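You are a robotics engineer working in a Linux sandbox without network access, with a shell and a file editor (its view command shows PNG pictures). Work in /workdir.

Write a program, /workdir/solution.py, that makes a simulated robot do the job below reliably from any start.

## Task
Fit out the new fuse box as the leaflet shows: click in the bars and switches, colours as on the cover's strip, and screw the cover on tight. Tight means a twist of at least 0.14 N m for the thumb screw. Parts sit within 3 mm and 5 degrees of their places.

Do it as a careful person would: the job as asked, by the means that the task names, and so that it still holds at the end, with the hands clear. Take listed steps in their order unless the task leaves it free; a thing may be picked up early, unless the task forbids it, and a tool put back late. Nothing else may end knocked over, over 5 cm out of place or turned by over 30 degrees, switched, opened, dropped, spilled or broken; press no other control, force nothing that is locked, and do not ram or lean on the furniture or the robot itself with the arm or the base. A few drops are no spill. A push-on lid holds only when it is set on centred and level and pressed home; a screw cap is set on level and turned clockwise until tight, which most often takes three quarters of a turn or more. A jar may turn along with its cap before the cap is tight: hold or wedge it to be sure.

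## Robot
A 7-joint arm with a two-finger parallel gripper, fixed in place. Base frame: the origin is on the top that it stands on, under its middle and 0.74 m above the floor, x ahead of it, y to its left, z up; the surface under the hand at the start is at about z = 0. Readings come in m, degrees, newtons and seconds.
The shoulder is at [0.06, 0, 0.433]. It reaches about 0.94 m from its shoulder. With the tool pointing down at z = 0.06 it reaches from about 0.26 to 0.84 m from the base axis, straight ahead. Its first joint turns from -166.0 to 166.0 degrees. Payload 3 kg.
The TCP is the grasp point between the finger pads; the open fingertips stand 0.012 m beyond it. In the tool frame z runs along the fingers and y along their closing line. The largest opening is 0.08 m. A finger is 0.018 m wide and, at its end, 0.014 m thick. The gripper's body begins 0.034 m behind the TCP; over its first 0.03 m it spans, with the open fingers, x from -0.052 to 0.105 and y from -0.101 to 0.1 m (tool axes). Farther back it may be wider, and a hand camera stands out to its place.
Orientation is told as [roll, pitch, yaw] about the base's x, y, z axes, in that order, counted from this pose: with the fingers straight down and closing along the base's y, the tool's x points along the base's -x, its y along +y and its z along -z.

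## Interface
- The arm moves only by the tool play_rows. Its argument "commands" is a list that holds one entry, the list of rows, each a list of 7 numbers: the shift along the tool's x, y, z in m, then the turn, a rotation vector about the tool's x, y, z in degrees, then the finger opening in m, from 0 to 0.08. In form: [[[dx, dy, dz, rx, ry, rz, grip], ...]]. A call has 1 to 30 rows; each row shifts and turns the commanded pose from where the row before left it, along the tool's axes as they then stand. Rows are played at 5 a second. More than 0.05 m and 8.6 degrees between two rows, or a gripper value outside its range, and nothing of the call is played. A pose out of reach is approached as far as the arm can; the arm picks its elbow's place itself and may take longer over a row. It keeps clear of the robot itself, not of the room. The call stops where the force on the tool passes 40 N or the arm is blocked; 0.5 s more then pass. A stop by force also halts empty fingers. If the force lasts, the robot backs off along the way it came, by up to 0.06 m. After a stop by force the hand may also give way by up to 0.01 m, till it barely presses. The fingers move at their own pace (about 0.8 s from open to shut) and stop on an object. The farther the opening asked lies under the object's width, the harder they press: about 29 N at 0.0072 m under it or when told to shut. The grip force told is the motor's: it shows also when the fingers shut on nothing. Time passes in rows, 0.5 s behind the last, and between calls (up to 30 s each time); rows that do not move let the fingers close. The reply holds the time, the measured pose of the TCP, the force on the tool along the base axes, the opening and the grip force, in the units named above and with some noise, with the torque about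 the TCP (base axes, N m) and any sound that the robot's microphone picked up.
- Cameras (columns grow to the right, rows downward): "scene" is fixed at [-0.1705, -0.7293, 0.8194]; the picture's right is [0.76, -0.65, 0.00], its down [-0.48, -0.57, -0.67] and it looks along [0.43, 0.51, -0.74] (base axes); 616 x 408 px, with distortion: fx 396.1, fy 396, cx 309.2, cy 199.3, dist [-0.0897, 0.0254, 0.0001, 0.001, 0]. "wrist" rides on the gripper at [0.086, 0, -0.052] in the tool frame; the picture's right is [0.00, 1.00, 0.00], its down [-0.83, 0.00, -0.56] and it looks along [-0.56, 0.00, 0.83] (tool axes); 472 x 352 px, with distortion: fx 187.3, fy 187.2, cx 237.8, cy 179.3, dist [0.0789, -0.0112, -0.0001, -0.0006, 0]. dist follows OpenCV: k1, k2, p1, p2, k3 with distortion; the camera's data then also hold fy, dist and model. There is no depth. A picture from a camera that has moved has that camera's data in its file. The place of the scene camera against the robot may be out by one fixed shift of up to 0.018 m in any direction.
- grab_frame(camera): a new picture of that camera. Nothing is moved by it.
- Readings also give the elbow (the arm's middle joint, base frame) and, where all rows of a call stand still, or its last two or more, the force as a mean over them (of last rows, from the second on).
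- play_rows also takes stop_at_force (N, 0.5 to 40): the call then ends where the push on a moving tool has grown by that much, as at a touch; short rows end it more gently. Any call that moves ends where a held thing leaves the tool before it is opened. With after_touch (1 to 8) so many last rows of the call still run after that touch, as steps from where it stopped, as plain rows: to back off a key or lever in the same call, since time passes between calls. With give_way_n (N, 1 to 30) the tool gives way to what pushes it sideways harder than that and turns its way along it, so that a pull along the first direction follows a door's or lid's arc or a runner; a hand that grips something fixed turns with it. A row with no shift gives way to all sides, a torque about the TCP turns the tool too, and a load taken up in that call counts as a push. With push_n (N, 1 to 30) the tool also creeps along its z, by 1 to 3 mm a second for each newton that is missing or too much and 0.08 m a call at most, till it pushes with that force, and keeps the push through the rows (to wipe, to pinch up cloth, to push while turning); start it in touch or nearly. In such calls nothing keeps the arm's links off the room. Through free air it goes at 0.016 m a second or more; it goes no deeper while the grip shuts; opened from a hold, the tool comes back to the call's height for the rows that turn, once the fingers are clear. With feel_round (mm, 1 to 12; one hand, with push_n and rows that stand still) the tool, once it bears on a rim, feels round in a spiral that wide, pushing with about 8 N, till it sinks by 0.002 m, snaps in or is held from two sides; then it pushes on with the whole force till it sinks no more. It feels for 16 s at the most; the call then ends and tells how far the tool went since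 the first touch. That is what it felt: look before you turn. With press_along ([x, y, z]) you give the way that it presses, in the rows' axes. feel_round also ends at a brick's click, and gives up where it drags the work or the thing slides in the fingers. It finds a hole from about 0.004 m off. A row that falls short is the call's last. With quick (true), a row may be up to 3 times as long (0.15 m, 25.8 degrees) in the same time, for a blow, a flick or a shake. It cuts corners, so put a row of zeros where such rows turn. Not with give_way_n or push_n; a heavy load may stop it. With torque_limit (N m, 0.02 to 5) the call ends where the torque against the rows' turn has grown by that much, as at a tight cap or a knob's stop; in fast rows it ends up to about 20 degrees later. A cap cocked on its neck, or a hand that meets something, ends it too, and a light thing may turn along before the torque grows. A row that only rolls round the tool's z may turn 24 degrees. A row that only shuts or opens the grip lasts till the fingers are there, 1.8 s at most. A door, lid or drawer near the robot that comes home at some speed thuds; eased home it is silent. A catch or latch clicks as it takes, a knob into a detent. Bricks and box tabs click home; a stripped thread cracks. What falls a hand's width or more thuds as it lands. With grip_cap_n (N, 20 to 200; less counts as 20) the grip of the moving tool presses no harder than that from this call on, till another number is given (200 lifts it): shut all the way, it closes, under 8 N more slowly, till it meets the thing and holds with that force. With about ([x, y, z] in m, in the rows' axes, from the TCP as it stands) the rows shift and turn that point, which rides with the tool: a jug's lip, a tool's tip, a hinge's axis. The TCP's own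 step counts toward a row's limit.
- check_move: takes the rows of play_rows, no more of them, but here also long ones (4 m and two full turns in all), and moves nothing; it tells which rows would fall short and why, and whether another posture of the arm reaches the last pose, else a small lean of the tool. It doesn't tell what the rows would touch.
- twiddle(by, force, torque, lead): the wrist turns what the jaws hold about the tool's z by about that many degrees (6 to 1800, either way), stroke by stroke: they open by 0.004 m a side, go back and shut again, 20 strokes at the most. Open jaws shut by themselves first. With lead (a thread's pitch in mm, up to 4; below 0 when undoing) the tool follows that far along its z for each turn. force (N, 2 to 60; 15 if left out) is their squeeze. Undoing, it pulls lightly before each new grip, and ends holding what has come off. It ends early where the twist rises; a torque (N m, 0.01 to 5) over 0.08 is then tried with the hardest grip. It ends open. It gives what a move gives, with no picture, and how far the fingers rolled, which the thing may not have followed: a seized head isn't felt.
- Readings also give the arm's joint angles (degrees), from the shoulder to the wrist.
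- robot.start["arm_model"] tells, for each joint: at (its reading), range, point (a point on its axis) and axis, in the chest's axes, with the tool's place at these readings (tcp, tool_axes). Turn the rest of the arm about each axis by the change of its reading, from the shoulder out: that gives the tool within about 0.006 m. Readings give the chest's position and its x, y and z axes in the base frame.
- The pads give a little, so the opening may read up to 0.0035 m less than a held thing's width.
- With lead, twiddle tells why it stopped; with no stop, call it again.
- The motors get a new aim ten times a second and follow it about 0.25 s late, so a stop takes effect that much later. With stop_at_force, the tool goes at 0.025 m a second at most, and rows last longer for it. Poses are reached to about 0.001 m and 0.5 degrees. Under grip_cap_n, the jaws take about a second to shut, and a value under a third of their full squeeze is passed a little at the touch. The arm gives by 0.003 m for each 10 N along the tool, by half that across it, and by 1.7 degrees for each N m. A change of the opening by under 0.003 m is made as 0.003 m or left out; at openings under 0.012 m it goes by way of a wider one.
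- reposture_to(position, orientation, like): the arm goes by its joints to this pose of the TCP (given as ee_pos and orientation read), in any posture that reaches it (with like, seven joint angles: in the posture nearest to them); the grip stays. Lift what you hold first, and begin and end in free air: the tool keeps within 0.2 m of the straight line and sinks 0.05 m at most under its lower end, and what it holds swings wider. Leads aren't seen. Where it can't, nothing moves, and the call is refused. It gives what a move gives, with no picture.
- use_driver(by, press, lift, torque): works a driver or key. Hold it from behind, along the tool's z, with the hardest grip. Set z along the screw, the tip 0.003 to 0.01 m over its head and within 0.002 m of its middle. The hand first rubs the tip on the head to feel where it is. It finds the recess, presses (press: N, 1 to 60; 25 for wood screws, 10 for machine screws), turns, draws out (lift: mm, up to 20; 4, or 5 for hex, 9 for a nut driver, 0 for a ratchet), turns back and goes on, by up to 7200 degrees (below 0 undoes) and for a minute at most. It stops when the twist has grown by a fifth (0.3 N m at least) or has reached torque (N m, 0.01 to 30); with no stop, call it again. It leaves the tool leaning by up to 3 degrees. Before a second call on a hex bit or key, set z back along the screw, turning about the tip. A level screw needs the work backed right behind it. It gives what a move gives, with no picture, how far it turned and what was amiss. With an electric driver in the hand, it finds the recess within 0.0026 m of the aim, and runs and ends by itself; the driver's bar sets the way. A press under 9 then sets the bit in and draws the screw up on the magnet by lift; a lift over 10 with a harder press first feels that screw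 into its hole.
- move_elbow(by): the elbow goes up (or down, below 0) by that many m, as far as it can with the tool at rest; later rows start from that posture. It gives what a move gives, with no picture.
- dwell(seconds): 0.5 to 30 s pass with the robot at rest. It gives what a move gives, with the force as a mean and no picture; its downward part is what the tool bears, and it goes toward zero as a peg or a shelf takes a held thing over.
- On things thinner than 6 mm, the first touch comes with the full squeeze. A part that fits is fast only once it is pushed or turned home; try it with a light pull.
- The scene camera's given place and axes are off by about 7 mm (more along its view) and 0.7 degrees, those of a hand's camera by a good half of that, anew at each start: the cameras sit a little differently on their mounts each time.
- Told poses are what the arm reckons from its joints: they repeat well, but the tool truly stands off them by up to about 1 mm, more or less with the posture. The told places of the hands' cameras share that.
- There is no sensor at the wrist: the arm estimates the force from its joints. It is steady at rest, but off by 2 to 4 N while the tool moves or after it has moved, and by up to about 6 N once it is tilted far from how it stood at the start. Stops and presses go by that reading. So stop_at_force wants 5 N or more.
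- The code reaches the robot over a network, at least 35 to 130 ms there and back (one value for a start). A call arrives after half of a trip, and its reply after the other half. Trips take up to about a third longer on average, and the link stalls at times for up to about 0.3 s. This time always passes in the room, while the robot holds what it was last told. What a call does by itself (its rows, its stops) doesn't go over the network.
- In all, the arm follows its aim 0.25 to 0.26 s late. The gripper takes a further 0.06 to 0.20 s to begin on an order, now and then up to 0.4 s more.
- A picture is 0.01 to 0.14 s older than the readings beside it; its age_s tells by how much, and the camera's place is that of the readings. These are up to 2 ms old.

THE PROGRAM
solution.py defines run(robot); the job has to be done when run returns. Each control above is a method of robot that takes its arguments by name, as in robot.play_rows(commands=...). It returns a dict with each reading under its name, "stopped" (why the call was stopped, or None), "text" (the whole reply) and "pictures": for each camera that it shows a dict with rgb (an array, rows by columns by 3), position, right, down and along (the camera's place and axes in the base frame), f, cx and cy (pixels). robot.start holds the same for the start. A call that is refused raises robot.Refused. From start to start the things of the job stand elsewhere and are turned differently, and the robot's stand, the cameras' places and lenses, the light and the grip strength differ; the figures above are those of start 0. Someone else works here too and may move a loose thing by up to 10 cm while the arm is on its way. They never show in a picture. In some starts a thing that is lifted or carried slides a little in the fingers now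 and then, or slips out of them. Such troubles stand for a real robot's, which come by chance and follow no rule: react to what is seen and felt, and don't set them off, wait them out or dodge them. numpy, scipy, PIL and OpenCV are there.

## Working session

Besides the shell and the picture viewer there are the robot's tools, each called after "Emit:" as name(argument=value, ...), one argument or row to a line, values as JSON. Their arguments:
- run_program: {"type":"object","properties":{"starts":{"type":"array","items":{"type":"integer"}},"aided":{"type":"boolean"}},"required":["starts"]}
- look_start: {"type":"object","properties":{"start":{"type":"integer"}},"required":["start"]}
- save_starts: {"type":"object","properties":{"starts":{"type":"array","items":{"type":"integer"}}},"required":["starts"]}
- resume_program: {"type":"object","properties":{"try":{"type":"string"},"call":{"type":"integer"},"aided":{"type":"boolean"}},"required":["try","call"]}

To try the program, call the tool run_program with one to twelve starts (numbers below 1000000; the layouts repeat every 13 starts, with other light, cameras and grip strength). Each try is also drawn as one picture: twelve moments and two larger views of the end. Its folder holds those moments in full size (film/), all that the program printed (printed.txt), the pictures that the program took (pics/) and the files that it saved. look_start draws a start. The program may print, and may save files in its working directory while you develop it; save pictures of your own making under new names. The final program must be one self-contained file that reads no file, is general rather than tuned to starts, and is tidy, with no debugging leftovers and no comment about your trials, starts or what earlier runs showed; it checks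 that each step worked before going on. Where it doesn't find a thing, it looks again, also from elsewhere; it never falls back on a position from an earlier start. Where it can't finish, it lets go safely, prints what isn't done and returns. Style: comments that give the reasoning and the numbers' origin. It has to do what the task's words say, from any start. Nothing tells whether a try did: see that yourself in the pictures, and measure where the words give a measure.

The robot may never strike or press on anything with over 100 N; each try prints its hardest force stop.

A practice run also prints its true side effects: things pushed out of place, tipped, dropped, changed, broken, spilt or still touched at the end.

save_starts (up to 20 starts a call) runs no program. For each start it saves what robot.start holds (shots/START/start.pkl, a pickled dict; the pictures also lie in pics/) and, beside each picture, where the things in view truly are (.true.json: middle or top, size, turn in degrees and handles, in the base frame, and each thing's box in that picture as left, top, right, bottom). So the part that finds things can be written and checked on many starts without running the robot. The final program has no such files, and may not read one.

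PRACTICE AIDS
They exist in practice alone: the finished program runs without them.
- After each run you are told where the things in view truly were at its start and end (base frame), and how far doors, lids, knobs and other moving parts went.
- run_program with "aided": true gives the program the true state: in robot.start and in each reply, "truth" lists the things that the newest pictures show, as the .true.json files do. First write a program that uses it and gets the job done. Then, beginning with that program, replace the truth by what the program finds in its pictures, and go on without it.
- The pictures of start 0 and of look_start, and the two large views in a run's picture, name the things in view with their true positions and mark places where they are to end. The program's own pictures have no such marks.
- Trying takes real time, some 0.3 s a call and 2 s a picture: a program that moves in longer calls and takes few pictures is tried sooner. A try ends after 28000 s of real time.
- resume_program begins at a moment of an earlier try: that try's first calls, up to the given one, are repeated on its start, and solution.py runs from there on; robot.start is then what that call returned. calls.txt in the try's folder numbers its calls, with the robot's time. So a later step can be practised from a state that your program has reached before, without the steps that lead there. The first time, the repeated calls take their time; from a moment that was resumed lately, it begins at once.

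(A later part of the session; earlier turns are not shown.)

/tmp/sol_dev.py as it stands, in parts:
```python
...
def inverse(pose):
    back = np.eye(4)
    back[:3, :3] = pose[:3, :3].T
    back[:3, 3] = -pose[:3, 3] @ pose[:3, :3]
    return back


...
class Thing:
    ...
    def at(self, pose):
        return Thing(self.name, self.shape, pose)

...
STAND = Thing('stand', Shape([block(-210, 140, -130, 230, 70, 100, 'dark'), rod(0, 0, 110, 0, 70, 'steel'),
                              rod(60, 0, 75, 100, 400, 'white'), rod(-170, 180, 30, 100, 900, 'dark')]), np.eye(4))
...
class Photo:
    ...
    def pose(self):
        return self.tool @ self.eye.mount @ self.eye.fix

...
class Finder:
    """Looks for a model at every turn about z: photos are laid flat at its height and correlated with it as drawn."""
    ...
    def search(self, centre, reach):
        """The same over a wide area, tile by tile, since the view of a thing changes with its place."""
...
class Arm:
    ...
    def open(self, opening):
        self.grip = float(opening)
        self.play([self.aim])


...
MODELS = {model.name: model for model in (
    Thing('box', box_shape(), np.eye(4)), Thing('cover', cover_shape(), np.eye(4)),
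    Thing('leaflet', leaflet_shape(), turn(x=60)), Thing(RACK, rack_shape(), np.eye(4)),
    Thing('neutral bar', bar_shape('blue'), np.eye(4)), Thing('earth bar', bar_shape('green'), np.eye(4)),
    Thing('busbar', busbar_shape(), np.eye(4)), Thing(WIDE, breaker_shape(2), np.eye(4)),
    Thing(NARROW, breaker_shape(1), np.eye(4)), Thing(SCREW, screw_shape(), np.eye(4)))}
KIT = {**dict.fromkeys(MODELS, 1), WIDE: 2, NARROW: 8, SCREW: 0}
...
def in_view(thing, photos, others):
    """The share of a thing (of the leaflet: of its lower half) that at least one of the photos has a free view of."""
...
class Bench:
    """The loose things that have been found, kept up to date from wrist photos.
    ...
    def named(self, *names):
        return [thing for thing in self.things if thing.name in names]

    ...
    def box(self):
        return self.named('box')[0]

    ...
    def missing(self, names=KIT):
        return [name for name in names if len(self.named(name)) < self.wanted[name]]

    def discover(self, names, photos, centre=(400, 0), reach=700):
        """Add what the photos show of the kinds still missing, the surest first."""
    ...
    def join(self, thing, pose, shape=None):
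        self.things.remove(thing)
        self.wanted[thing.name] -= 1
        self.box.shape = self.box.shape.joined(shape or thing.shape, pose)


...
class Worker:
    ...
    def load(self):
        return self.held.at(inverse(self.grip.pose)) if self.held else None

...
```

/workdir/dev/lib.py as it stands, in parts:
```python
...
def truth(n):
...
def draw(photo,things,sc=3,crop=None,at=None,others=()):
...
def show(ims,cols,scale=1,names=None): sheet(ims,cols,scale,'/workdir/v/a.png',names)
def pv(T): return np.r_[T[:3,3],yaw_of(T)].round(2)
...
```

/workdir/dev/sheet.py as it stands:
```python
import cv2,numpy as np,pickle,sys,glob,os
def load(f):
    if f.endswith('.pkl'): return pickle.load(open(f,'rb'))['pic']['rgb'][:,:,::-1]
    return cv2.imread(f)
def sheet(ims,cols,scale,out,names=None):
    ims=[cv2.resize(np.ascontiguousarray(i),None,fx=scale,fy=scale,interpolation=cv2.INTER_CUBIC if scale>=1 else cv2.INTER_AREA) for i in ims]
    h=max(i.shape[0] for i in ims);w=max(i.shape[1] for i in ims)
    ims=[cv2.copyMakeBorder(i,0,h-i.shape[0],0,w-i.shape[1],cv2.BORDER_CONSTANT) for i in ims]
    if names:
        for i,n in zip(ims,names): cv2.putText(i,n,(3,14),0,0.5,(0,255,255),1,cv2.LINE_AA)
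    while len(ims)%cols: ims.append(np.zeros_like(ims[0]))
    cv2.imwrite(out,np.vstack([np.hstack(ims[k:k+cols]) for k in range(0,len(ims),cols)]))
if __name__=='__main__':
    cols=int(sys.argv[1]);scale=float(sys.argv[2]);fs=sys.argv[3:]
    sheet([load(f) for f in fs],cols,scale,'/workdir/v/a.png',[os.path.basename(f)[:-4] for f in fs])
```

```bash
cd /workdir; cat dev/lib.py dev/ed.py; ls dev; ls runs/021_start15 | head -20; du -sh runs; df -h . | tail -1
```

```text
"""offline helpers: exec the sources, load saved photos and truth"""
import glob,pickle,json,sys,time,os
_src=''.join(open(f).read() for f in sorted(glob.glob('/workdir/src/[a-z]_*.py')))
open('/tmp/sol_dev.py','w').write(_src)
exec(compile(_src,'/tmp/sol_dev.py','exec'))
np.set_printoptions(precision=2,suppress=True,linewidth=170)
MOUNT=np.eye(4);MOUNT[:3,:3]=Rotation.from_matrix(np.array([[0,1,0],[-.827,0,-.5622],[-.5622,0,.827]]).T).as_matrix();MOUNT[:3,3]=86.5,0,-52
def load(files,eye=None):
    out=[]
    for f in files:
        d=pickle.load(open(f,'rb'))
        if 'pose' not in d:
            d['pose']=shift(*np.array(d['ee'])*1000);d['pose'][:3,:3]=Rotation.from_euler('xyz',d['ori'],degrees=True).as_matrix();d['pose']=d['pose']@FINGERS_DOWN;d['width']*=1000
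        if eye is None: eye=Eye(inverse(d['pose'])@camera_pose(d['pic']))
        p=Photo(d['pic'],eye,d['pose'][:3,3],d['width']);p.name=f.split('/')[-1][:-4];p.d=d;out.append(p)
    return out
def truth(n):
    out=[]
    for t in json.load(open(f'/workdir/shots/{n%13}/pics/000_scene.true.json'))['things']:
        T=upright(t['centre'][0]*1000,t['centre'][1]*1000,t['yaw']);nm=t['name']
        if nm=='back box': out.append(Thing('box',box_shape(),T))
        elif nm=='front cover': out.append(Thing('cover',cover_shape(),T))
        elif nm=='busbar': out.append(Thing(nm,busbar_shape(),T))
        elif nm.endswith(' bar'): out.append(Thing(nm,bar_shape(BAR_SEATS[nm][3]),T))
        elif nm=='thumb screw':
            if not any(o.name==RACK for o in out): out+= [Thing(RACK,rack_shape(),T@shift(25)),Thing(SCREW,screw_shape(),T@shift(0,0,8)),Thing(SCREW,screw_shape(),T@shift(50,0,8))]
        elif nm=='screw rack': pass
        else:
            c={'mains':'red','trip':'purple'}.get(nm.split()[0],nm.split()[0])
            out.append(MODELS[WIDE if c in('red','purple') else NARROW].at(T));out[-1].colour=c
    return out
def draw(photo,things,sc=3,crop=None,at=None,others=()):
    im=cv2.resize(np.ascontiguousarray((photo.image[:,:,::-1]*215).clip(0,255).astype(np.uint8)),None,fx=sc,fy=sc,interpolation=cv2.INTER_CUBIC)
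    for t in things:
        o=Outline(photo,t,[x for x in (*things,*others) if x is not t],spacing=2)
        if not len(o.points): continue
        o.match(2);uv=photo.project(carry(t.pose,o.points))
        for q,s,f,off in zip((uv+.5)*sc-.5,o.strong,o.found,o.offsets):
            cv2.circle(im,(int(q[0]*8),int(q[1]*8)),7,((0,255,0) if f and abs(off)<1 else (0,0,255)) if s else (255,200,0),-1,cv2.LINE_AA,3)
    if crop:
        c=photo.project(things[0].middle if at is None else np.array(at,float))*sc; im=cv2.getRectSubPix(im,(crop,crop) if np.isscalar(crop) else crop,(float(c[0]),float(c[1])))
    return im
from sheet import sheet
def show(ims,cols,scale=1,names=None): sheet(ims,cols,scale,'/workdir/v/a.png',names)
def pv(T): return np.r_[T[:3,3],yaw_of(T)].round(2)
def edge_report(thing,photos,others=(),least=12,thr=.25):
    sh=thing.shape;eid=np.cumsum(np.r_[0,np.diff(sh.ranks)!=1]);key={tuple(p.round(3))+tuple(t.round(2)):e for p,t,e in zip(sh.points,sh.tangents,eid)}
    rows={};bias=[]
    for ph in photos:
        o=Outline(ph,thing,others,spacing=2)
        if not len(o.points): continue
        o.match(3);m,a,_=o.equations()
        for i in np.nonzero(o.weights>.15)[0]:
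            rows.setdefault(key[tuple(o.points[i].round(3))+tuple(o.tangents[i].round(2))],[]).append((*a[i,:3],m[i],o.strong[i]))
            if o.strong[i]: bias.append(m[i]*np.sign(o.change[i].sum()))
    print('bias toward dark px',np.median(bias).round(3))
    for e,r in rows.items():
        r=np.array(r)
        if len(r)<least: continue
        d=np.zeros(3)
        for _ in range(8):
            w=1/(1+((r[:,3]+r[:,:3]@d)/.3)**2);d=-np.linalg.solve(r[:,:3].T@(r[:,:3]*w[:,None])+np.eye(3)*.3,r[:,:3].T@(w*r[:,3]))
        P=sh.points[eid==e]
        if np.linalg.norm(d)>thr: print(P.mean(0),'t',sh.tangents[eid==e][0].round(0),'n',len(r),'S' if r[:,4].mean()>.5 else '-','move',d,'fit',w.mean().round(2))
def state(f):
    """photo + bench as the program had them when it took that photo"""
    d=pickle.load(open(f,'rb'));s=d['state'];eye=Eye(s['mount']);eye.fix=s['fix'];eye.calibrated=True
    ph=load([f],eye)[0];b=Bench()
    for n,p,T,c,l in s['things']:
        t=Thing(n,Shape(p),T);t.lost=l;b.things.append(t)
    b.held=None if s['held'] is None else b.things[s['held']];b.grip=s['hold'] and Grip(*s['hold'])
    return ph,b
def shapefit(build,par,obs,sig=1.0,radii=(4,3,3,2,2,2)):
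    """obs: [thing, photos, others, slack(6, own axes)]; par: dict"""
    names=list(par);p0=np.array([par[k] for k in names],float);p=p0.copy();n=len(p);homes=[o[0].pose for o in obs];st=np.zeros((len(obs),6))
    for rad in radii:
        sh=build(**dict(zip(names,p)));D=[]
        for k in range(n):
            q=p.copy();q[k]+=1e-4;s2=build(**dict(zip(names,q)))
            if len(s2.points)!=len(sh.points): q[k]-=2e-4;s2=build(**dict(zip(names,q)))
            D.append((s2.points-sh.points)/(q[k]-p[k]))
        D=np.stack(D,-1);key={tuple(a.round(4))+tuple(t.round(2)):i for i,(a,t) in enumerate(zip(sh.points,sh.tangents))}
        rows=[];W=[];M=[];hit=[]
        for j,(t,phs,oth,slack) in enumerate(obs):
            t.shape=sh;h=[]
            for ph in phs:
                o=Outline(ph,t,oth,spacing=2)
                if not len(o.points): continue
                o.match(rad);m,a,_=o.equations();idx=[key[tuple(a_.round(4))+tuple(t_.round(2))] for a_,t_ in zip(o.points,o.tangents)]
                R=np.zeros((len(m),n+6*len(obs)));R[:,:n]=np.einsum('ij,ijk->ik',a[:,:3],D[idx]);R[:,n+6*j:n+6*j+6]=a
                rows.append(R);W.append(o.weights);M.append(m);h+=list((o.found&(abs(o.offsets)<1))[o.strong])
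            hit.append(np.mean(h) if h else 0)
        R=np.concatenate(rows);W=np.concatenate(W);M=np.concatenate(M);K=np.r_[np.full(n,1/sig**2),np.concatenate([1/np.array(o[3],float)**2 for o in obs])];x0=np.r_[p-p0,st.ravel()];d=np.zeros(len(K))
        for _ in range(5):
            w=W/(1+((M+R@d)/max(.4,rad/4))**2);A=R.T@(R*w[:,None])+np.diag(K);d=-np.linalg.solve(A,R.T@(w*M)+K*x0)
        p+=d[:n];st+=d[n:].reshape(-1,6)
        for o,hm,s in zip(obs,homes,st): o[0].pose=hm@untwist(s)
    sd=np.sqrt(np.diag(np.linalg.inv(A)));shapefit.p=p
    print(' '.join(f'{k}={v:.2f}({s:.2f})' for k,v,s in zip(names,p,sd)));print('hit',np.round(hit,2));return st
def sstate(f):
    s=pickle.load(open(f,'rb'));tb=Table.__new__(Table);tb.grid,tb.mask=s['table'];b=Bench()
    for n,p,T,c,l in s['things']:
        t=Thing(n,Shape(p),T);t.lost=l;t.colours=c;b.things.append(t)
    return b,tb
def sub(f,a,b,n=1):
    f='/workdir/'+(f if '/' in f else {'a':'src/a_geom.py','b':'src/b_shapes.py','c':'src/c_vision.py','d':'src/d_arm.py','e':'src/e_bench.py','f':'src/f_plan.py','g':'src/g_hands.py','h':'src/h_job.py'}[f])
    s=open(f).read();assert s.count(a)>=1,(f,a);open(f,'w').write(s.replace(a,b) if n==0 else s.replace(a,b,n))
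def between(f,a,b,new):
    f='/workdir/'+(f if '/' in f else {'a':'src/a_geom.py','b':'src/b_shapes.py','c':'src/c_vision.py','d':'src/d_arm.py','e':'src/e_bench.py','f':'src/f_plan.py','g':'src/g_hands.py','h':'src/h_job.py'}[f])
    s=open(f).read();i=s.index(a);j=s.index(b,i) if b else len(s);open(f,'w').write(s[:i]+new+s[j:])
base.py
boxpar.pkl
c1.py
c2.py
c3.py
e1.py
e2.py
e3.py
e4.py
e5.py
e6.py
e7.py
e8.py
e9.py
ed.py
fits010.pkl
fix11.npy
h11.npy
h11b.npy
hook.py
leaf.pkl
leaf0.npy
leaf1.npy
leaf10.npy
leaf11.npy
leaf12.npy
leaf2.npy
leaf3.npy
leaf4.npy
leaf5.npy
leaf6.npy
leaf7.npy
leaf8.npy
leaf9.npy
lg
lib.py
lq
map.py
mk.py
sheet.py
t1.py
t10.py
t11.py
t12.py
t13.py
t14.py
t15.py
t16.py
t17.py
t18.py
t2.py
t3.py
t4.py
t5.py
t6.py
t7.py
t8.py
t9.py
vis0.py
calls.txt
film
film.png
log.txt
p0002.pkl
p0004.pkl
p0006.pkl
p0008.pkl
p0010.pkl
p0012.pkl
p0014.pkl
p0016.pkl
p0018.pkl
p0022.pkl
p0025.pkl
p0028.pkl
p0031.pkl
p0035.pkl
p0038.pkl
p0043.pkl
719M	runs
/dev/vda        252G  2.2G   80G   3% /
```

```bash
cd /workdir; python -c "
import json
d=json.load(open('shots/2/pics/000_scene.true.json'));print(d.keys())
for t in d['things']: print(t)
" | cut -c1-260; ls runs/021_start15 | grep -v '^p0\|^s[0-9]'; grep -l truth runs/*/printed.txt | head; grep -n "truth" dev/*.py | grep -v "truth(" | head -5
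```

```text
dict_keys(['time_s', 'things'])
{'name': 'back box', 'centre': [0.536, 0.214, 0.038], 'size': [0.335, 0.2, 0.076], 'yaw': -140.0, 'tilt': 0, 'foot_top_z': [0.0, 0.076], 'box': [266, 168, 397, 268]}
{'name': 'front cover', 'centre': [0.738, 0.525, 0.025], 'size': [0.3, 0.17, 0.05], 'yaw': -114.0, 'tilt': 0, 'foot_top_z': [0.0, 0.05], 'box': [220, 260, 337, 410]}
{'name': 'busbar', 'centre': [0.663, 0.105, 0.012], 'size': [0.162, 0.012, 0.023], 'yaw': -111.0, 'tilt': 0, 'foot_top_z': [0.0, 0.023], 'box': [273, 179, 286, 219]}
{'name': 'earth bar', 'centre': [0.776, 0.225, 0.015], 'size': [0.08, 0.012, 0.03], 'yaw': -130.0, 'tilt': 0, 'foot_top_z': [0.0, 0.03], 'box': [235, 218, 256, 247]}
{'name': 'neutral bar', 'centre': [0.868, 0.227, 0.015], 'size': [0.08, 0.012, 0.03], 'yaw': -134.0, 'tilt': 0, 'foot_top_z': [0.0, 0.03], 'box': [196, 225, 221, 253]}
{'name': 'mains isolator', 'centre': [0.362, 0.077, 0.035], 'size': [0.036, 0.082, 0.07], 'yaw': -137.0, 'tilt': 0, 'foot_top_z': [0.0, 0.07], 'box': [363, 157, 393, 184]}
{'name': 'trip unit', 'centre': [0.435, -0.002, 0.035], 'size': [0.036, 0.082, 0.07], 'yaw': -123.0, 'tilt': 0, 'foot_top_z': [0.0, 0.07], 'box': [330, 148, 360, 172]}
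{'name': 'black circuit breaker', 'centre': [0.537, -0.122, 0.035], 'size': [0.018, 0.082, 0.07], 'yaw': -162.0, 'tilt': 0, 'foot_top_z': [0.0, 0.07], 'box': [294, 134, 313, 158]}
{'name': 'blue circuit breaker', 'centre': [0.238, 0.093, 0.035], 'size': [0.018, 0.082, 0.07], 'yaw': -118.0, 'tilt': 0, 'foot_top_z': [0.0, 0.07], 'box': [402, 156, 432, 178]}
{'name': 'blue circuit breaker', 'centre': [0.374, -0.249, 0.035], 'size': [0.018, 0.082, 0.07], 'yaw': -110.0, 'tilt': 0, 'foot_top_z': [0.0, 0.07], 'box': [327, 112, 350, 131]}
{'name': 'black circuit breaker', 'centre': [0.277, -0.049, 0.035], 'size': [0.018, 0.082, 0.07], 'yaw': -132.0, 'tilt': 0, 'foot_top_z': [0.0, 0.07], 'box': [374, 135, 400, 157]}
{'name': 'yellow circuit breaker', 'centre': [0.39, -0.099, 0.035], 'size': [0.018, 0.082, 0.07], 'yaw': -144.0, 'tilt': 0, 'foot_top_z': [0.0, 0.07], 'box': [336, 132, 361, 154]}
{'name': 'blue circuit breaker', 'centre': [0.222, -0.124, 0.035], 'size': [0.018, 0.082, 0.07], 'yaw': -105.0, 'tilt': 0, 'foot_top_z': [0.0, 0.07], 'box': [379, 122, 405, 143]}
{'name': 'orange circuit breaker', 'centre': [0.335, -0.135, 0.035], 'size': [0.018, 0.082, 0.07], 'yaw': -139.0, 'tilt': 0, 'foot_top_z': [0.0, 0.07], 'box': [349, 125, 372, 147]}
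{'name': 'green circuit breaker', 'centre': [0.323, -0.007, 0.035], 'size': [0.018, 0.082, 0.07], 'yaw': -122.0, 'tilt': 0, 'foot_top_z': [0.0, 0.07], 'box': [364, 143, 392, 163]}
{'name': 'thumb screw', 'centre': [0.625, -0.032, 0.023], 'size': [0.022, 0.022, 0.029], 'yaw': -140.0, 'tilt': 0, 'foot_top_z': [0.008, 0.037], 'box': [279, 161, 286, 167]}
calls.txt
film
film.png
log.txt
pics
printed.txt
solution.py
runs/003_start1/printed.txt
runs/008_start11/printed.txt
runs/009_start11/printed.txt
dev/base.py:39:        pickle.dump(dict(pic=pic,ee=s.last['ee_pos'],ori=s.last['orientation'],truth=r.get('truth'),width=s.last['width']),open(name+'.pkl','wb'))
dev/base.py:53:    t=[x for x in robot.start['truth'] if x['name']==name][k]
dev/e1.py:3:    print(robot.start.keys()); print(robot.start.get('truth'))
dev/e6.py:6:        r=robot.grab_frame(camera='scene');print('   truth',[(t['centre'],t['yaw'],t['tilt']) for t in r['truth'] if t['name']==n])
dev/e7.py:7:        r=robot.grab_frame(camera='scene');print('   truth',[(inb(t['centre']),t['yaw'],t['tilt']) for t in r['truth'] if t['name'] in (n,'back box')])
```

```bash
cd /workdir; dev/lq 021_start15 200 | sed -n '/step 9/,$p' | cut -c1-220 | head -70; dev/lg 021_start13 200 | head -40
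```

```text
 234 === step 9 clock 428.6 cpu 120
 241 grip [-2.7 -0.3 57.7 -0.2 0.3 179.8] w 44.7 q [-43.0, 33.7, -0.8, 147.1, -27.8, -0.7, -85.9]
 246 > {'saf': 9} [528.8 209.4 150.8] F [-2.0, -0.3, 0.1] w 44.7 STOP touch
 258 > {'push_n': 27} [530.1 209.3 88.5] F [0.1, 0.8, 1.6] w 44.7 STOP the force on the tool passed its limit at 50 N (the readings are from after the stop); the c HEARD snap 
 259 clicked [6.6 0.1 30.3 0.1 0.3 0.3]
 261 === step 10 clock 466.1 cpu 123
 262 set_aside breaker@[238.4 93.3 0 0 0 -117.8] [540.7 218.3 30.7 0 0.1 -139.8] []
 268 grip [0.3 24.2 28.5 -11.6 -11.9 -89.6] w 17.7 q [-15.6, 45.9, 34.6, 161.1, 58.3, -17.1, -195.1]
 268 put_down breaker@[298.4 153.3 0 0 0 -139.8]
 274 > {'saf': 9} [312.8 136.8 30.3] F [-1.5, -1.2, 0.3] w 17.7 STOP touch
 283 grip [-3 0.3 56.9 -0.2 0.2 180 ] w 44.7 q [11.1, 33.9, 4.7, 147.7, -119.0, 2.9, 94.0]
 284 CHECK would fall short: row 7, 8, 9, 10, 11, 12, 13 (row 7: joint 6, 7 at its end (1 is at the shoulder); short by 0.042 m and 0.0 degrees; another posture of the arm reaches the last pose)
 284 TROUBLE the breaker does not get to its place
 285 put_down breaker@[298.6 150.9 0 0.1 0 -139.9]
 294 CHECK would fall short: row 8 (row 8: joint 4 at its end (1 is at the shoulder); short by 0.006 m and 0.0 degrees; another posture of the arm reaches the last pose)
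 295 CHECK would fall short: row 8 (row 8: joint 4 at its end (1 is at the shoulder); short by 0.006 m and 0.0 degrees; another posture of the arm reaches the last pose)
 296 CHECK would fall short: row 28 (row 28: the arm would meet the robot's body; short by 0.015 m and 0.0 degrees; another posture of the arm reaches the last pose)
 297 CHECK would fall short: row 28 (row 28: the arm would meet the robot's body; short by 0.015 m and 0.0 degrees; another posture of the arm reaches the last pose)
 297 set_aside breaker@[298.6 150.9 0 0.1 0 -139.9] [542.1 219.5 30.7 0 0.1 -139.8] []
 303 grip [-0.1 0.1 38.2 -0.1 0.2 89.7] w 17.7 q [40.6, 38.6, -12.0, 163.2, -20.5, -22.6, 99.6]
 303 put_down breaker@[298.5 150.9 0 0 0 -139.8]
 308 > {'saf': 9} [297.6 152.1 39.2] F [-1.1, 0.0, 1.6] w 17.7 STOP touch
 312 CHECK would fall short: row 18 (row 18: joint 4 at its end (1 is at the shoulder); short by 0.006 m and 0.0 degrees; another posture of the arm reaches the last pose)
 313 CHECK would fall short: row 18 (row 18: joint 4 at its end (1 is at the shoulder); short by 0.006 m and 0.0 degrees; another posture of the arm reaches the last pose)
 314 CHECK would fall short: row 20 (row 20: the arm would meet the robot's body; short by 0.014 m and 0.0 degrees; another posture of the arm reaches the last pose)
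 315 CHECK would fall short: row 20 (row 20: the arm would meet the robot's body; short by 0.014 m and 0.0 degrees; another posture of the arm reaches the last pose)
 315 set_aside breaker@[298.5 150.9 0 0 0 -139.8] [542.4 218.9 30.7 0 0.1 -139.9] []
 321 grip [0 -0.2 38.5 0.2 0.4 90.1] w 17.7 q [36.1, 38.0, -5.3, 163.8, -8.9, -22.3, 90.4]
 321 put_down breaker@[298.5 150.9 0 0 0 -139.9]
 326 > {'saf': 9} [298.3 151 39.5] F [-1.7, 0.8, -0.3] w 17.7 STOP touch
 330 CHECK would fall short: row 18 (row 18: joint 4 at its end (1 is at the shoulder); short by 0.006 m and 0.0 degrees; another posture of the arm reaches the last pose)
 331 CHECK would fall short: row 18 (row 18: joint 4 at its end (1 is at the shoulder); short by 0.006 m and 0.0 degrees; another posture of the arm reaches the last pose)
 332 CHECK would fall short: row 20 (row 20: the arm would meet the robot's body; short by 0.016 m and 0.0 degrees; another posture of the arm reaches the last pose)
 333 CHECK would fall short: row 20 (row 20: the arm would meet the robot's body; short by 0.016 m and 0.0 degrees; another posture of the arm reaches the last pose)
 333 set_aside breaker@[298.5 150.9 0 0 0 -139.9] [542.8 218.5 30.7 0 0.1 -139.9] []
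 339 grip [-0.4 0.1 38.7 0.1 0.1 89.8] w 17.7 q [36.2, 37.8, -5.5, 163.7, -9.1, -21.8, 90.5]
 339 put_down breaker@[298.5 150.9 0 0 0 -139.9]
 344 > {'saf': 9} [298.3 151.3 39 ] F [0.5, 0.7, -0.7] w 17.7 STOP touch
 348 CHECK would fall short: row 18 (row 18: joint 4 at its end (1 is at the shoulder); short by 0.006 m and 0.0 degrees; another posture of the arm reaches the last pose)
 349 CHECK would fall short: row 18 (row 18: joint 4 at its end (1 is at the shoulder); short by 0.006 m and 0.0 degrees; another posture of the arm reaches the last pose)
 350 CHECK would fall short: row 20 (row 20: the arm would meet the robot's body; short by 0.016 m and 0.0 degrees; another posture of the arm reaches the last pose)
 351 CHECK would fall short: row 20 (row 20: the arm would meet the robot's body; short by 0.016 m and 0.0 degrees; another posture of the arm reaches the last pose)
 351 set_aside breaker@[298.5 150.9 0 0 0 -139.9] [542.3 218.6 30.7 0 0.1 -140 ] []
 357 grip [-0.6 -0.1 38.5 -0.1 0.1 90.1] w 17.7 q [36.6, 37.8, -6.3, 163.6, -10.9, -21.6, 91.6]
 357 put_down breaker@[298.5 150.9 0 0 0 -140 ]
 362 > {'saf': 9} [298 151.2 39.3] F [0.5, -0.2, -1.0] w 17.7 STOP touch
 371 grip [-2.5 -0.1 58.3 -0.2 0 179.8] w 44.7 q [56.8, 39.2, -32.7, 159.9, -56.0, -24.3, 43.7]
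 373 CHECK would fall short: row 8, 9, 10, 11, 12, 13 (row 8: joint 5, 6 at its end (1 is at the shoulder); short by 0.022 m and 0.0 degrees; another posture of the arm reaches the last pose)
 373 TROUBLE the breaker does not get to its place
 374 put_down breaker@[298 150 0 0 0 -139.8]
 380 > {'saf': 9} [299.7 151.5 58 ] F [-1.3, -1.2, -2.0] w 44.7 STOP touch
 388 grip [-2.4 0 58 0.3 -0.3 180 ] w 44.7 q [10.8, 33.6, 5.3, 148.1, -121.9, 3.6, 97.1]
 389 CHECK would fall short: row 7, 8, 9, 10, 11, 12, 13 (row 7: joint 6, 7 at its end (1 is at the shoulder); short by 0.033 m and 1.0 degrees; another posture of the arm reaches the last pose)
 389 TROUBLE the breaker does not get to its place
 390 put_down breaker@[325.7 149.1 0.2 -0.4 -0.4 -139.9]
 398 END photos 61 cpu 133 clock 673.1
 0 survey
 22 > move_el {'by': 0.3} [336.5 -105.9 193.1] F [-1.2, -1.6, 2.3] w 0.0 orientation: [0.3, 0.0, 71.5] | ft_torque: [0.19, -0.02, 0.09] | joint angles: [20.1, -9.2, -50.1, 173.0, -28.6, 15.0, -73.3] |
 26 > move_el {'by': 0.3} [342.3 -99.4 237.7] F [-0.1, 1.3, 1.1] w 0.0 orientation: [0.1, -0.1, 151.4] | ft_torque: [-0.09, -0.03, 0.12] | joint angles: [3.0, -20.7, -29.5, 173.4, -23.0, 26.8, -155.6]
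 32 refresh leaflet True [(0.57, 297)] moved [4.6 0.4 -0.7 0 -0.1 0 ]
 32 complete [,,]
 47 fix [-5.1 -1.9 0.8 -0.3 0 0.3] cpu 120
 47 box@[282.5 -74.4 0 0 0 -92.1] 
 47 cover@[203.6 331.6 0 0 0 -80.5] 
 47 leaflet@[-130.3 -383.7 0 46.7 46.7 80.9] 
 47 screw rack@[443.7 -262 0 0 0 95.3] 
 47 thumb screw@[446 -286.8 8 0 0 95.3] 
 47 thumb screw@[441.4 -237.1 8 0 0 95.3] 
 47 wide switch@[358 -302 0 0 0 -90.1] purple
 47 busbar@[417.5 -97.2 0 0 0 -86 ] 
 47 breaker@[288.5 -532.3 0 0 0 -78.2] blue
 47 breaker@[103 -343.5 0 0 0 -74.8] blue
 47 earth bar@[464.7 87.8 0 0 0 -67.1] 
 47 breaker@[437.3 -460.6 0 0 0 -108.2] orange
 47 breaker@[192.7 -443 0 0 0 -84.6] black
 47 neutral bar@[353.8 274.3 0 0 0 -71.8] 
 47 breaker@[359.1 -399.8 0 0 0 -84.9] black
 47 wide switch@[219.1 -296 0 0 0 -85.8] red
 47 breaker@[147.6 -393.1 0 0 0 -93.3] green
 47 breaker@[1059.2 24.4 0 0 0 -97.4] black
 47 breaker@[167.7 -533 0 0 0 -107.9] blue
 47 === step 1 clock 126.7 cpu 120
 48 read_cover
 49 > move_el {'by': 0.3} [38.2 -316.3 199.5] F [-0.2, 0.9, 1.8] w 0.0 orientation: [0.2, 0.0, 2.4] | ft_torque: [0.04, -0.03, -0.01] | joint angles: [-59.8, -7.2, -39.1, 170.3, -16.6, 16.1, -85.1] | 
 53 > move_el {'by': 0.3} [232.2 328.7 177.9] F [1.4, -0.9, 1.8] w 0.0 orientation: [0.2, 0.3, 62.4] | ft_torque: [0.18, 0.1, 0.12] | joint angles: [27.6, 7.0, 31.2, 160.4, -14.1, 14.4, 9.9] | out of 
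 56 ['green', 'orange', 'blue', 'yellow', 'black', 'blue', 'blue', 'black', 'purple', 'red']
 56 === step 2 clock 139.8 cpu 120
 57 place_box
 57 make_way busbar@[417.5 -97.2 0 0 0 -86 ] [351.4 1.1 17.5 0 0 -92.1] [box@[283.1 -59.4 0 0 0 -92.1],box@[283.7 -44.4 0 0 0 -92.1],box@[284.2 -29.4 0 0 0 -92.1]]
 57 set_aside busbar@[417.5 -97.2 0 0 0 -86 ] [351.4 1.1 17.5 0 0 -92.1] [box@[283.1 -59.4 0 0 0 -92.1],box@[283.7 -44.4 0 0 0 -92.1],box@[284.2 -29.4 0 0 0 -92.1]]
 57 grasp busbar@[417.5 -97.2 0 0 0 -86 ] [[[0 0 27 0 180 0.],1.20,15.20],[[0 0 27 180 0 0.],1.20,15.20],[[-0.3 0 27 179.8 0 7.9],1.20,15.20]] 
 58 > move_el {'by': 0.3} [244.4 333.3 177.7] F [-0.4, 1.0, 2.4] w 0.0 orientation: [0.1, 0.1, 152.4] | ft_torque: [-0.07, -0.02, 0.09] | joint angles: [8.4, 10.9, 46.1, 157.8, -28.9, 16.7, -70.6] | o
 62 refresh box True [(0.93, 301)] moved [0.5 -0.1 0 0 0 0 ]
 64 > {'saf': 9} [417.5 -97.6 26.6] F [1.2, -1.5, 3.2] w 15.0 
 65 grip [0 0.2 26.4 -0.2 -0.1 0.2] w 1.0 q [-15.8, 39.4, 4.4, 149.5, 18.8, -9.1, 54.9]
 65 put_down busbar@[507.5 -97.2 0 0 0 -92.1]
```

```bash
cd /workdir; python -c "
import pickle
d=pickle.load(open('shots/2/start.pkl','rb'));print(d.keys());
m=d['arm_model']
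print(m if not isinstance(m,dict) else '\n'.join(f'{k}: {v}' for k,v in m.items()))
print(d['joint angles'],d['ee_pos'],d['orientation'])
"; sed -n 1,60p dev/t17.py
```

```text
dict_keys(['stopped', 'text', 'clock', 'ee_pos', 'orientation', 'ft_force', 'ft_torque', 'width', 'grasp_force', 'joint angles', 'elbow', 'chest position', 'chest axes', 'pictures', 'arm_model'])
at: [49.1, -2.2, 1.32, 136.35, 0.02, 45.79, 50.42]
range: [[-164.0, 164.0], [-99.0, 99.0], [-164.0, 164.0], [6.0, 174.0], [-164.0, 164.0], [-33.0, 179.0], [-209.0, 119.0]]
point: [[0.06, 0.0, 0.0], [0.06, 0.0, 0.0], [0.052, -0.0092, 0.3158], [0.1046, 0.0544, 0.319], [0.3169, 0.3109, 0.1107], [0.3169, 0.3109, 0.1107], [0.3731, 0.3787, 0.0038]]
axis: [[0.0, 0.0, 1.0], [-0.7558, 0.6548, 0.0], [-0.0252, -0.0291, 0.9993], [-0.7707, 0.6372, -0.0009], [0.4577, 0.5526, -0.6965], [-0.7706, 0.6374, -0.0007], [0.0012, 0.0004, -1.0]]
slides: [False, False, False, False, False, False, False]
tcp: [0.3732, 0.3788, -0.0962]
tool_axes: [[-1.0, 0.0003, -0.0012], [0.0003, 1.0, 0.0004], [0.0012, 0.0004, -1.0]]
[49.1, -2.2, 1.3, 136.4, 0.0, 45.8, 50.4] [0.3732, 0.3789, 0.3368] [0.0, -0.1, 0.0]
from lib import *
b,tb=sstate('/workdir/runs/018_start12/s16.pkl');t=b.named('cover')[0];o=b.but(t);seat=b.box.pose@shift(z=RIM)
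class J(Job):
    def __init__(s): s.bench=b;s.table=tb
    def drag(s,t,leg):
        g=next(drag_grips(t,leg,b.but(t)));print('drag',t.name,leg,g.pose[:3,3],to_polar(t.pose@g.pose));t.pose=shift(*leg)@t.pose
    def set_aside(s,t,seat,keep_out=()):
        for g,p in carries(t,seat,b.but(t),keep_out,tb,b.tall):
            print('carry',t.name,pv(p.pose),g[0].pose[:3,3],to_polar(t.pose@g[0].pose));t.pose=p.pose;return True
j=J()
for k in range(3):
    t0=time.time()
    if direct_grips(t,seat,o,b.tall): print('direct');break
    j.make_way(t,seat);print(time.time()-t0)
```

```bash
cd /workdir/dev; cat > t19.py <<'E'
from lib import *
import sys
run=sys.argv[1];n=int(run.split('start')[1])
fs=sorted(glob.glob(f'/workdir/runs/{run}/p0*.pkl'))[:13]
photos=load(fs);eye=photos[0].eye;b=Bench();tr=truth(n)
_fit=fit;last={}
def fit(things,*a,**k):
    r=_fit(things,*a,**k)
    for t,s,c in zip(things,*r): t.sc=(round(s,2),int(c))
    return r
import lib;lib.fit=fit
_c=candidates
def cand(m,*a,**k):
    r=_c(m,*a,**k)
    for e,t in r:
        d=min([np.linalg.norm((t.middle-u.middle)[:2]) for u in tr if u.name==t.name] or [np.linalg.norm(np.load(f'leaf{n%13}.npy')[:2,3]-t.pose[:2,3])])
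        if d>8 or t.sc[0]<.72: print('  cand',t.name,pv(t.pose),t.sc,round(e,1),'off',round(d))
    return r
lib.candidates=cand
b.discover(['box'],photos[:9]);fit(b.things,photos[:9],[STAND],radii=(8,5,3,2,2,2),calibrate=True);eye.calibrated=True
b.discover(['leaflet','cover'],photos[:9],b.box.middle,480)
print([(t.name,t.sc) for t in b.things])
fit(b.named('box','cover'),photos,b.tall,radii=(9,6,4,3,2,2),calibrate=True)
b.discover(KIT,photos,b.box.middle,620)
for t in b.things:
    d=min([np.linalg.norm((t.middle-u.middle)[:2]) for u in tr if u.name==t.name] or [0])
    if d>6 or getattr(t,'sc',(1,))[0]<.7: print(t.name,pv(t.pose),getattr(t,'sc',0),round(d))
print('missing',b.missing())
E
export OMP_NUM_THREADS=1; (python t19.py 021_start13 > /tmp/o13 2>&1 &  python t19.py 021_start25 > /tmp/o25 2>&1; wait); cat /tmp/o13 /tmp/o25; python -c "
from lib import *
for n in range(13):
    L=np.load(f'leaf{n}.npy');B=truth(n)[0].pose;print(n,pv(B),pv(inverse(B)@L))"
```

```text
  cand leaflet [-129.5  -388.37   -0.     89.99] (np.float64(0.84), 91) 3.6 off 700
  cand leaflet [  89.87 -897.09   -0.   -179.55] (np.float64(0.78), 134) 3.2 off 896
  cand leaflet [266.72 800.8   -0.     0.15] (np.float64(0.75), 227) 2.9 off 939
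  cand leaflet [ 256.16 -904.32    0.      0.02] (np.float64(0.76), 71) 2.5 off 838
  cand leaflet [ 399.19  808.35   -0.   -179.89] (np.float64(0.66), 227) 2.0 off 921
  cand leaflet [ 526.22 -793.9    -0.    179.93] (np.float64(0.58), 118) 1.2 off 688
[('box', (np.float64(0.94), 1595)), ('cover', (np.float64(0.97), 2225)), ('leaflet', (np.float64(0.84), 91))]
  cand screw rack [ 441.05 -233.95   -0.     95.35] (np.float64(0.62), 288) 1.6 off 28
  cand screw rack [ 441.05 -233.95   -0.    -84.65] (np.float64(0.62), 288) 1.6 off 28
  cand wide switch [ 219.23 -296.01   -0.     94.62] (np.float64(0.64), 862) 1.8 off 0
  cand breaker [ 192.85 -443.12   -0.     96.05] (np.float64(0.66), 410) 2.0 off 1
  cand breaker [ 192.85 -443.14   -0.     96.05] (np.float64(0.66), 410) 2.0 off 1
  cand breaker [1058.97   24.46   -0.    -97.43] (np.float64(0.61), 102) 1.5 off 788
  cand breaker [1062.1    23.11   -0.     83.27] (np.float64(0.58), 106) 1.2 off 790
  cand breaker [ 147.96 -393.32   -0.     87.55] (np.float64(0.58), 419) 1.2 off 1
breaker [1058.97   24.46   -0.    -97.43] (np.float64(0.61), 102) 788
missing ['breaker']
  cand box [1257.02  269.91   -0.    -88.78] (np.float64(0.79), 39) 2.1 off 912
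  cand box [1257.35  270.13   -0.     91.42] (np.float64(0.78), 36) 1.9 off 913
  cand box [ 344.7   247.09    0.   -176.32] (np.float64(0.64), 1800) 1.8 off 0
  cand box [ 344.72  247.03    0.   -176.32] (np.float64(0.64), 1793) 1.8 off 0
  cand leaflet [220.64 496.7    0.    -1.56] (np.float64(0.99), 503) 5.3 off 126
[('box', (np.float64(0.88), 1738)), ('leaflet', (np.float64(0.99), 503)), ('cover', (np.float64(0.96), 1537))]
  cand neutral bar [439.99 857.24  -0.    91.09] (np.float64(0.63), 51) 1.2 off 593
  cand neutral bar [439.99 857.24  -0.   -88.91] (np.float64(0.63), 51) 1.2 off 593
  cand neutral bar [439.53 829.47  -0.    90.62] (np.float64(0.63), 51) 1.2 off 573
  cand neutral bar [439.53 829.47  -0.   -89.38] (np.float64(0.63), 51) 1.2 off 573
  cand earth bar [198.94 414.88   0.    18.77] (np.float64(0.63), 428) 1.7 off 0
  cand earth bar [ 198.94  414.88    0.   -161.23] (np.float64(0.63), 428) 1.7 off 0
  cand busbar [451.8  899.12   0.    88.51] (np.float64(0.72), 61) 2.0 off 488
  cand busbar [451.8  899.12   0.   -91.49] (np.float64(0.72), 61) 2.0 off 488
  cand wide switch [586.43 318.13  -0.   170.71] (np.float64(0.65), 913) 1.9 off 1
  cand wide switch [589.41 214.29  -0.   164.25] (np.float64(0.6), 737) 1.4 off 1
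  cand breaker [577.71 319.41   0.    -9.43] (np.float64(0.75), 718) 2.9 off 70
  cand breaker [798.51 195.53   0.    31.07] (np.float64(0.7), 245) 2.4 off 2
  cand breaker [ 690.5   109.31    0.   -173.21] (np.float64(0.64), 330) 1.8 off 1
  cand breaker [ 798.55  195.72    0.   -147.91] (np.float64(0.62), 247) 1.6 off 2
  cand breaker [590.83  86.27   0.   161.93] (np.float64(0.61), 520) 1.5 off 1
  cand breaker [703.6  218.69   0.   166.84] (np.float64(0.6), 361) 1.4 off 1
  cand breaker [820.8  390.52   0.   161.1 ] (np.float64(0.58), 228) 1.2 off 2
earth bar [198.94 414.88   0.    18.77] (np.float64(0.63), 428) 0
missing ['breaker']
0 [283. -75.   0. -92.] [ 23.01 229.     2.61   3.36]
1 [232. -77.   0. -91.] [-25.79 298.08   2.48   4.1 ]
2 [ 536.  214.    0. -140.] [-68.73 297.26   3.27   7.79]
3 [ 253. -144.    0.  -86.] [ 26.04 282.41   3.51  -4.67]
4 [267. -59.   0. -99.] [-38.54 263.13   3.13  10.26]
5 [ 258. -158.    0. -103.] [ 37.54 258.95   3.31  19.24]
6 [ 288. -173.    0.  -92.] [-90.68 214.     3.84   3.38]
7 [248. -47.   0. -80.] [ 31.61 268.16   1.23  -0.31]
8 [251. -47.   0. -84.] [-12.37 262.74   3.57  -4.91]
9 [260. -56.   0. -85.] [ 50.65 239.77   2.26  -0.5 ]
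10 [271. -38.   0. -95.] [ 52.67 236.13   3.49   8.54]
11 [338. 251.   0.   5.] [ 28.85 274.96   1.83 -10.16]
12 [345. 247.   0.   4.] [ 17.34 279.9    1.83  -9.16]
```

```bash
cd /workdir/dev; cat > t20.py <<'E'
from lib import *
fs=sorted(glob.glob('/workdir/runs/021_start13/p0*.pkl'))[:13]
photos=load(fs);L=MODELS['leaflet'].at(np.load('leaf0.npy'))
print(in_view(L,photos[:9],[STAND]))
(s,),(c,)=fit([L],photos[:9],[STAND],radii=(12,8,5,3,2,2),calibrate=True);print(s,c,pv(L.pose))
show([draw(p,[L],sc=1) for p in photos[:12]],4)
f=Finder(MODELS['leaflet'],photos[:9],[STAND,truth(0)[0]])
for s,p in f.search((283,-75),480)[:14]: print(round(s,2),pv(p),round(in_view(L.at(p),photos[:9],[STAND]),2))
E
OMP_NUM_THREADS=1 python t20.py
```

```text
1.0
0.9918946301925026 987.0 [ 511.32 -105.5     2.61  -88.53]
0.66 [ 256.   -904.99    0.      0.  ] 0.74
0.64 [ 508. -111.    0.  -90.] 1.0
0.64 [ 319.   -904.99    0.      0.  ] 0.88
0.63 [  94.   -904.99    0.      0.  ] 0.79
0.63 [-132.99 -390.      0.     90.  ] 0.65
0.61 [265.   799.99   0.     0.  ] 1.0
0.6 [1130.99    6.      0.      0.  ] 0.88
0.59 [-132.99 -291.      0.     90.  ] 0.53
0.59 [436.   790.99   0.     0.  ] 0.96
0.59 [ 526.   -805.99    0.      0.  ] 0.96
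0.57 [1040.99 -183.      0.     90.  ] 1.0
0.56 [ 454.   -697.99    0.      0.  ] 1.0
0.55 [517.   790.99   0.   -10.  ] 0.96
0.54 [103. 141.   0.  20.] 0.48
```

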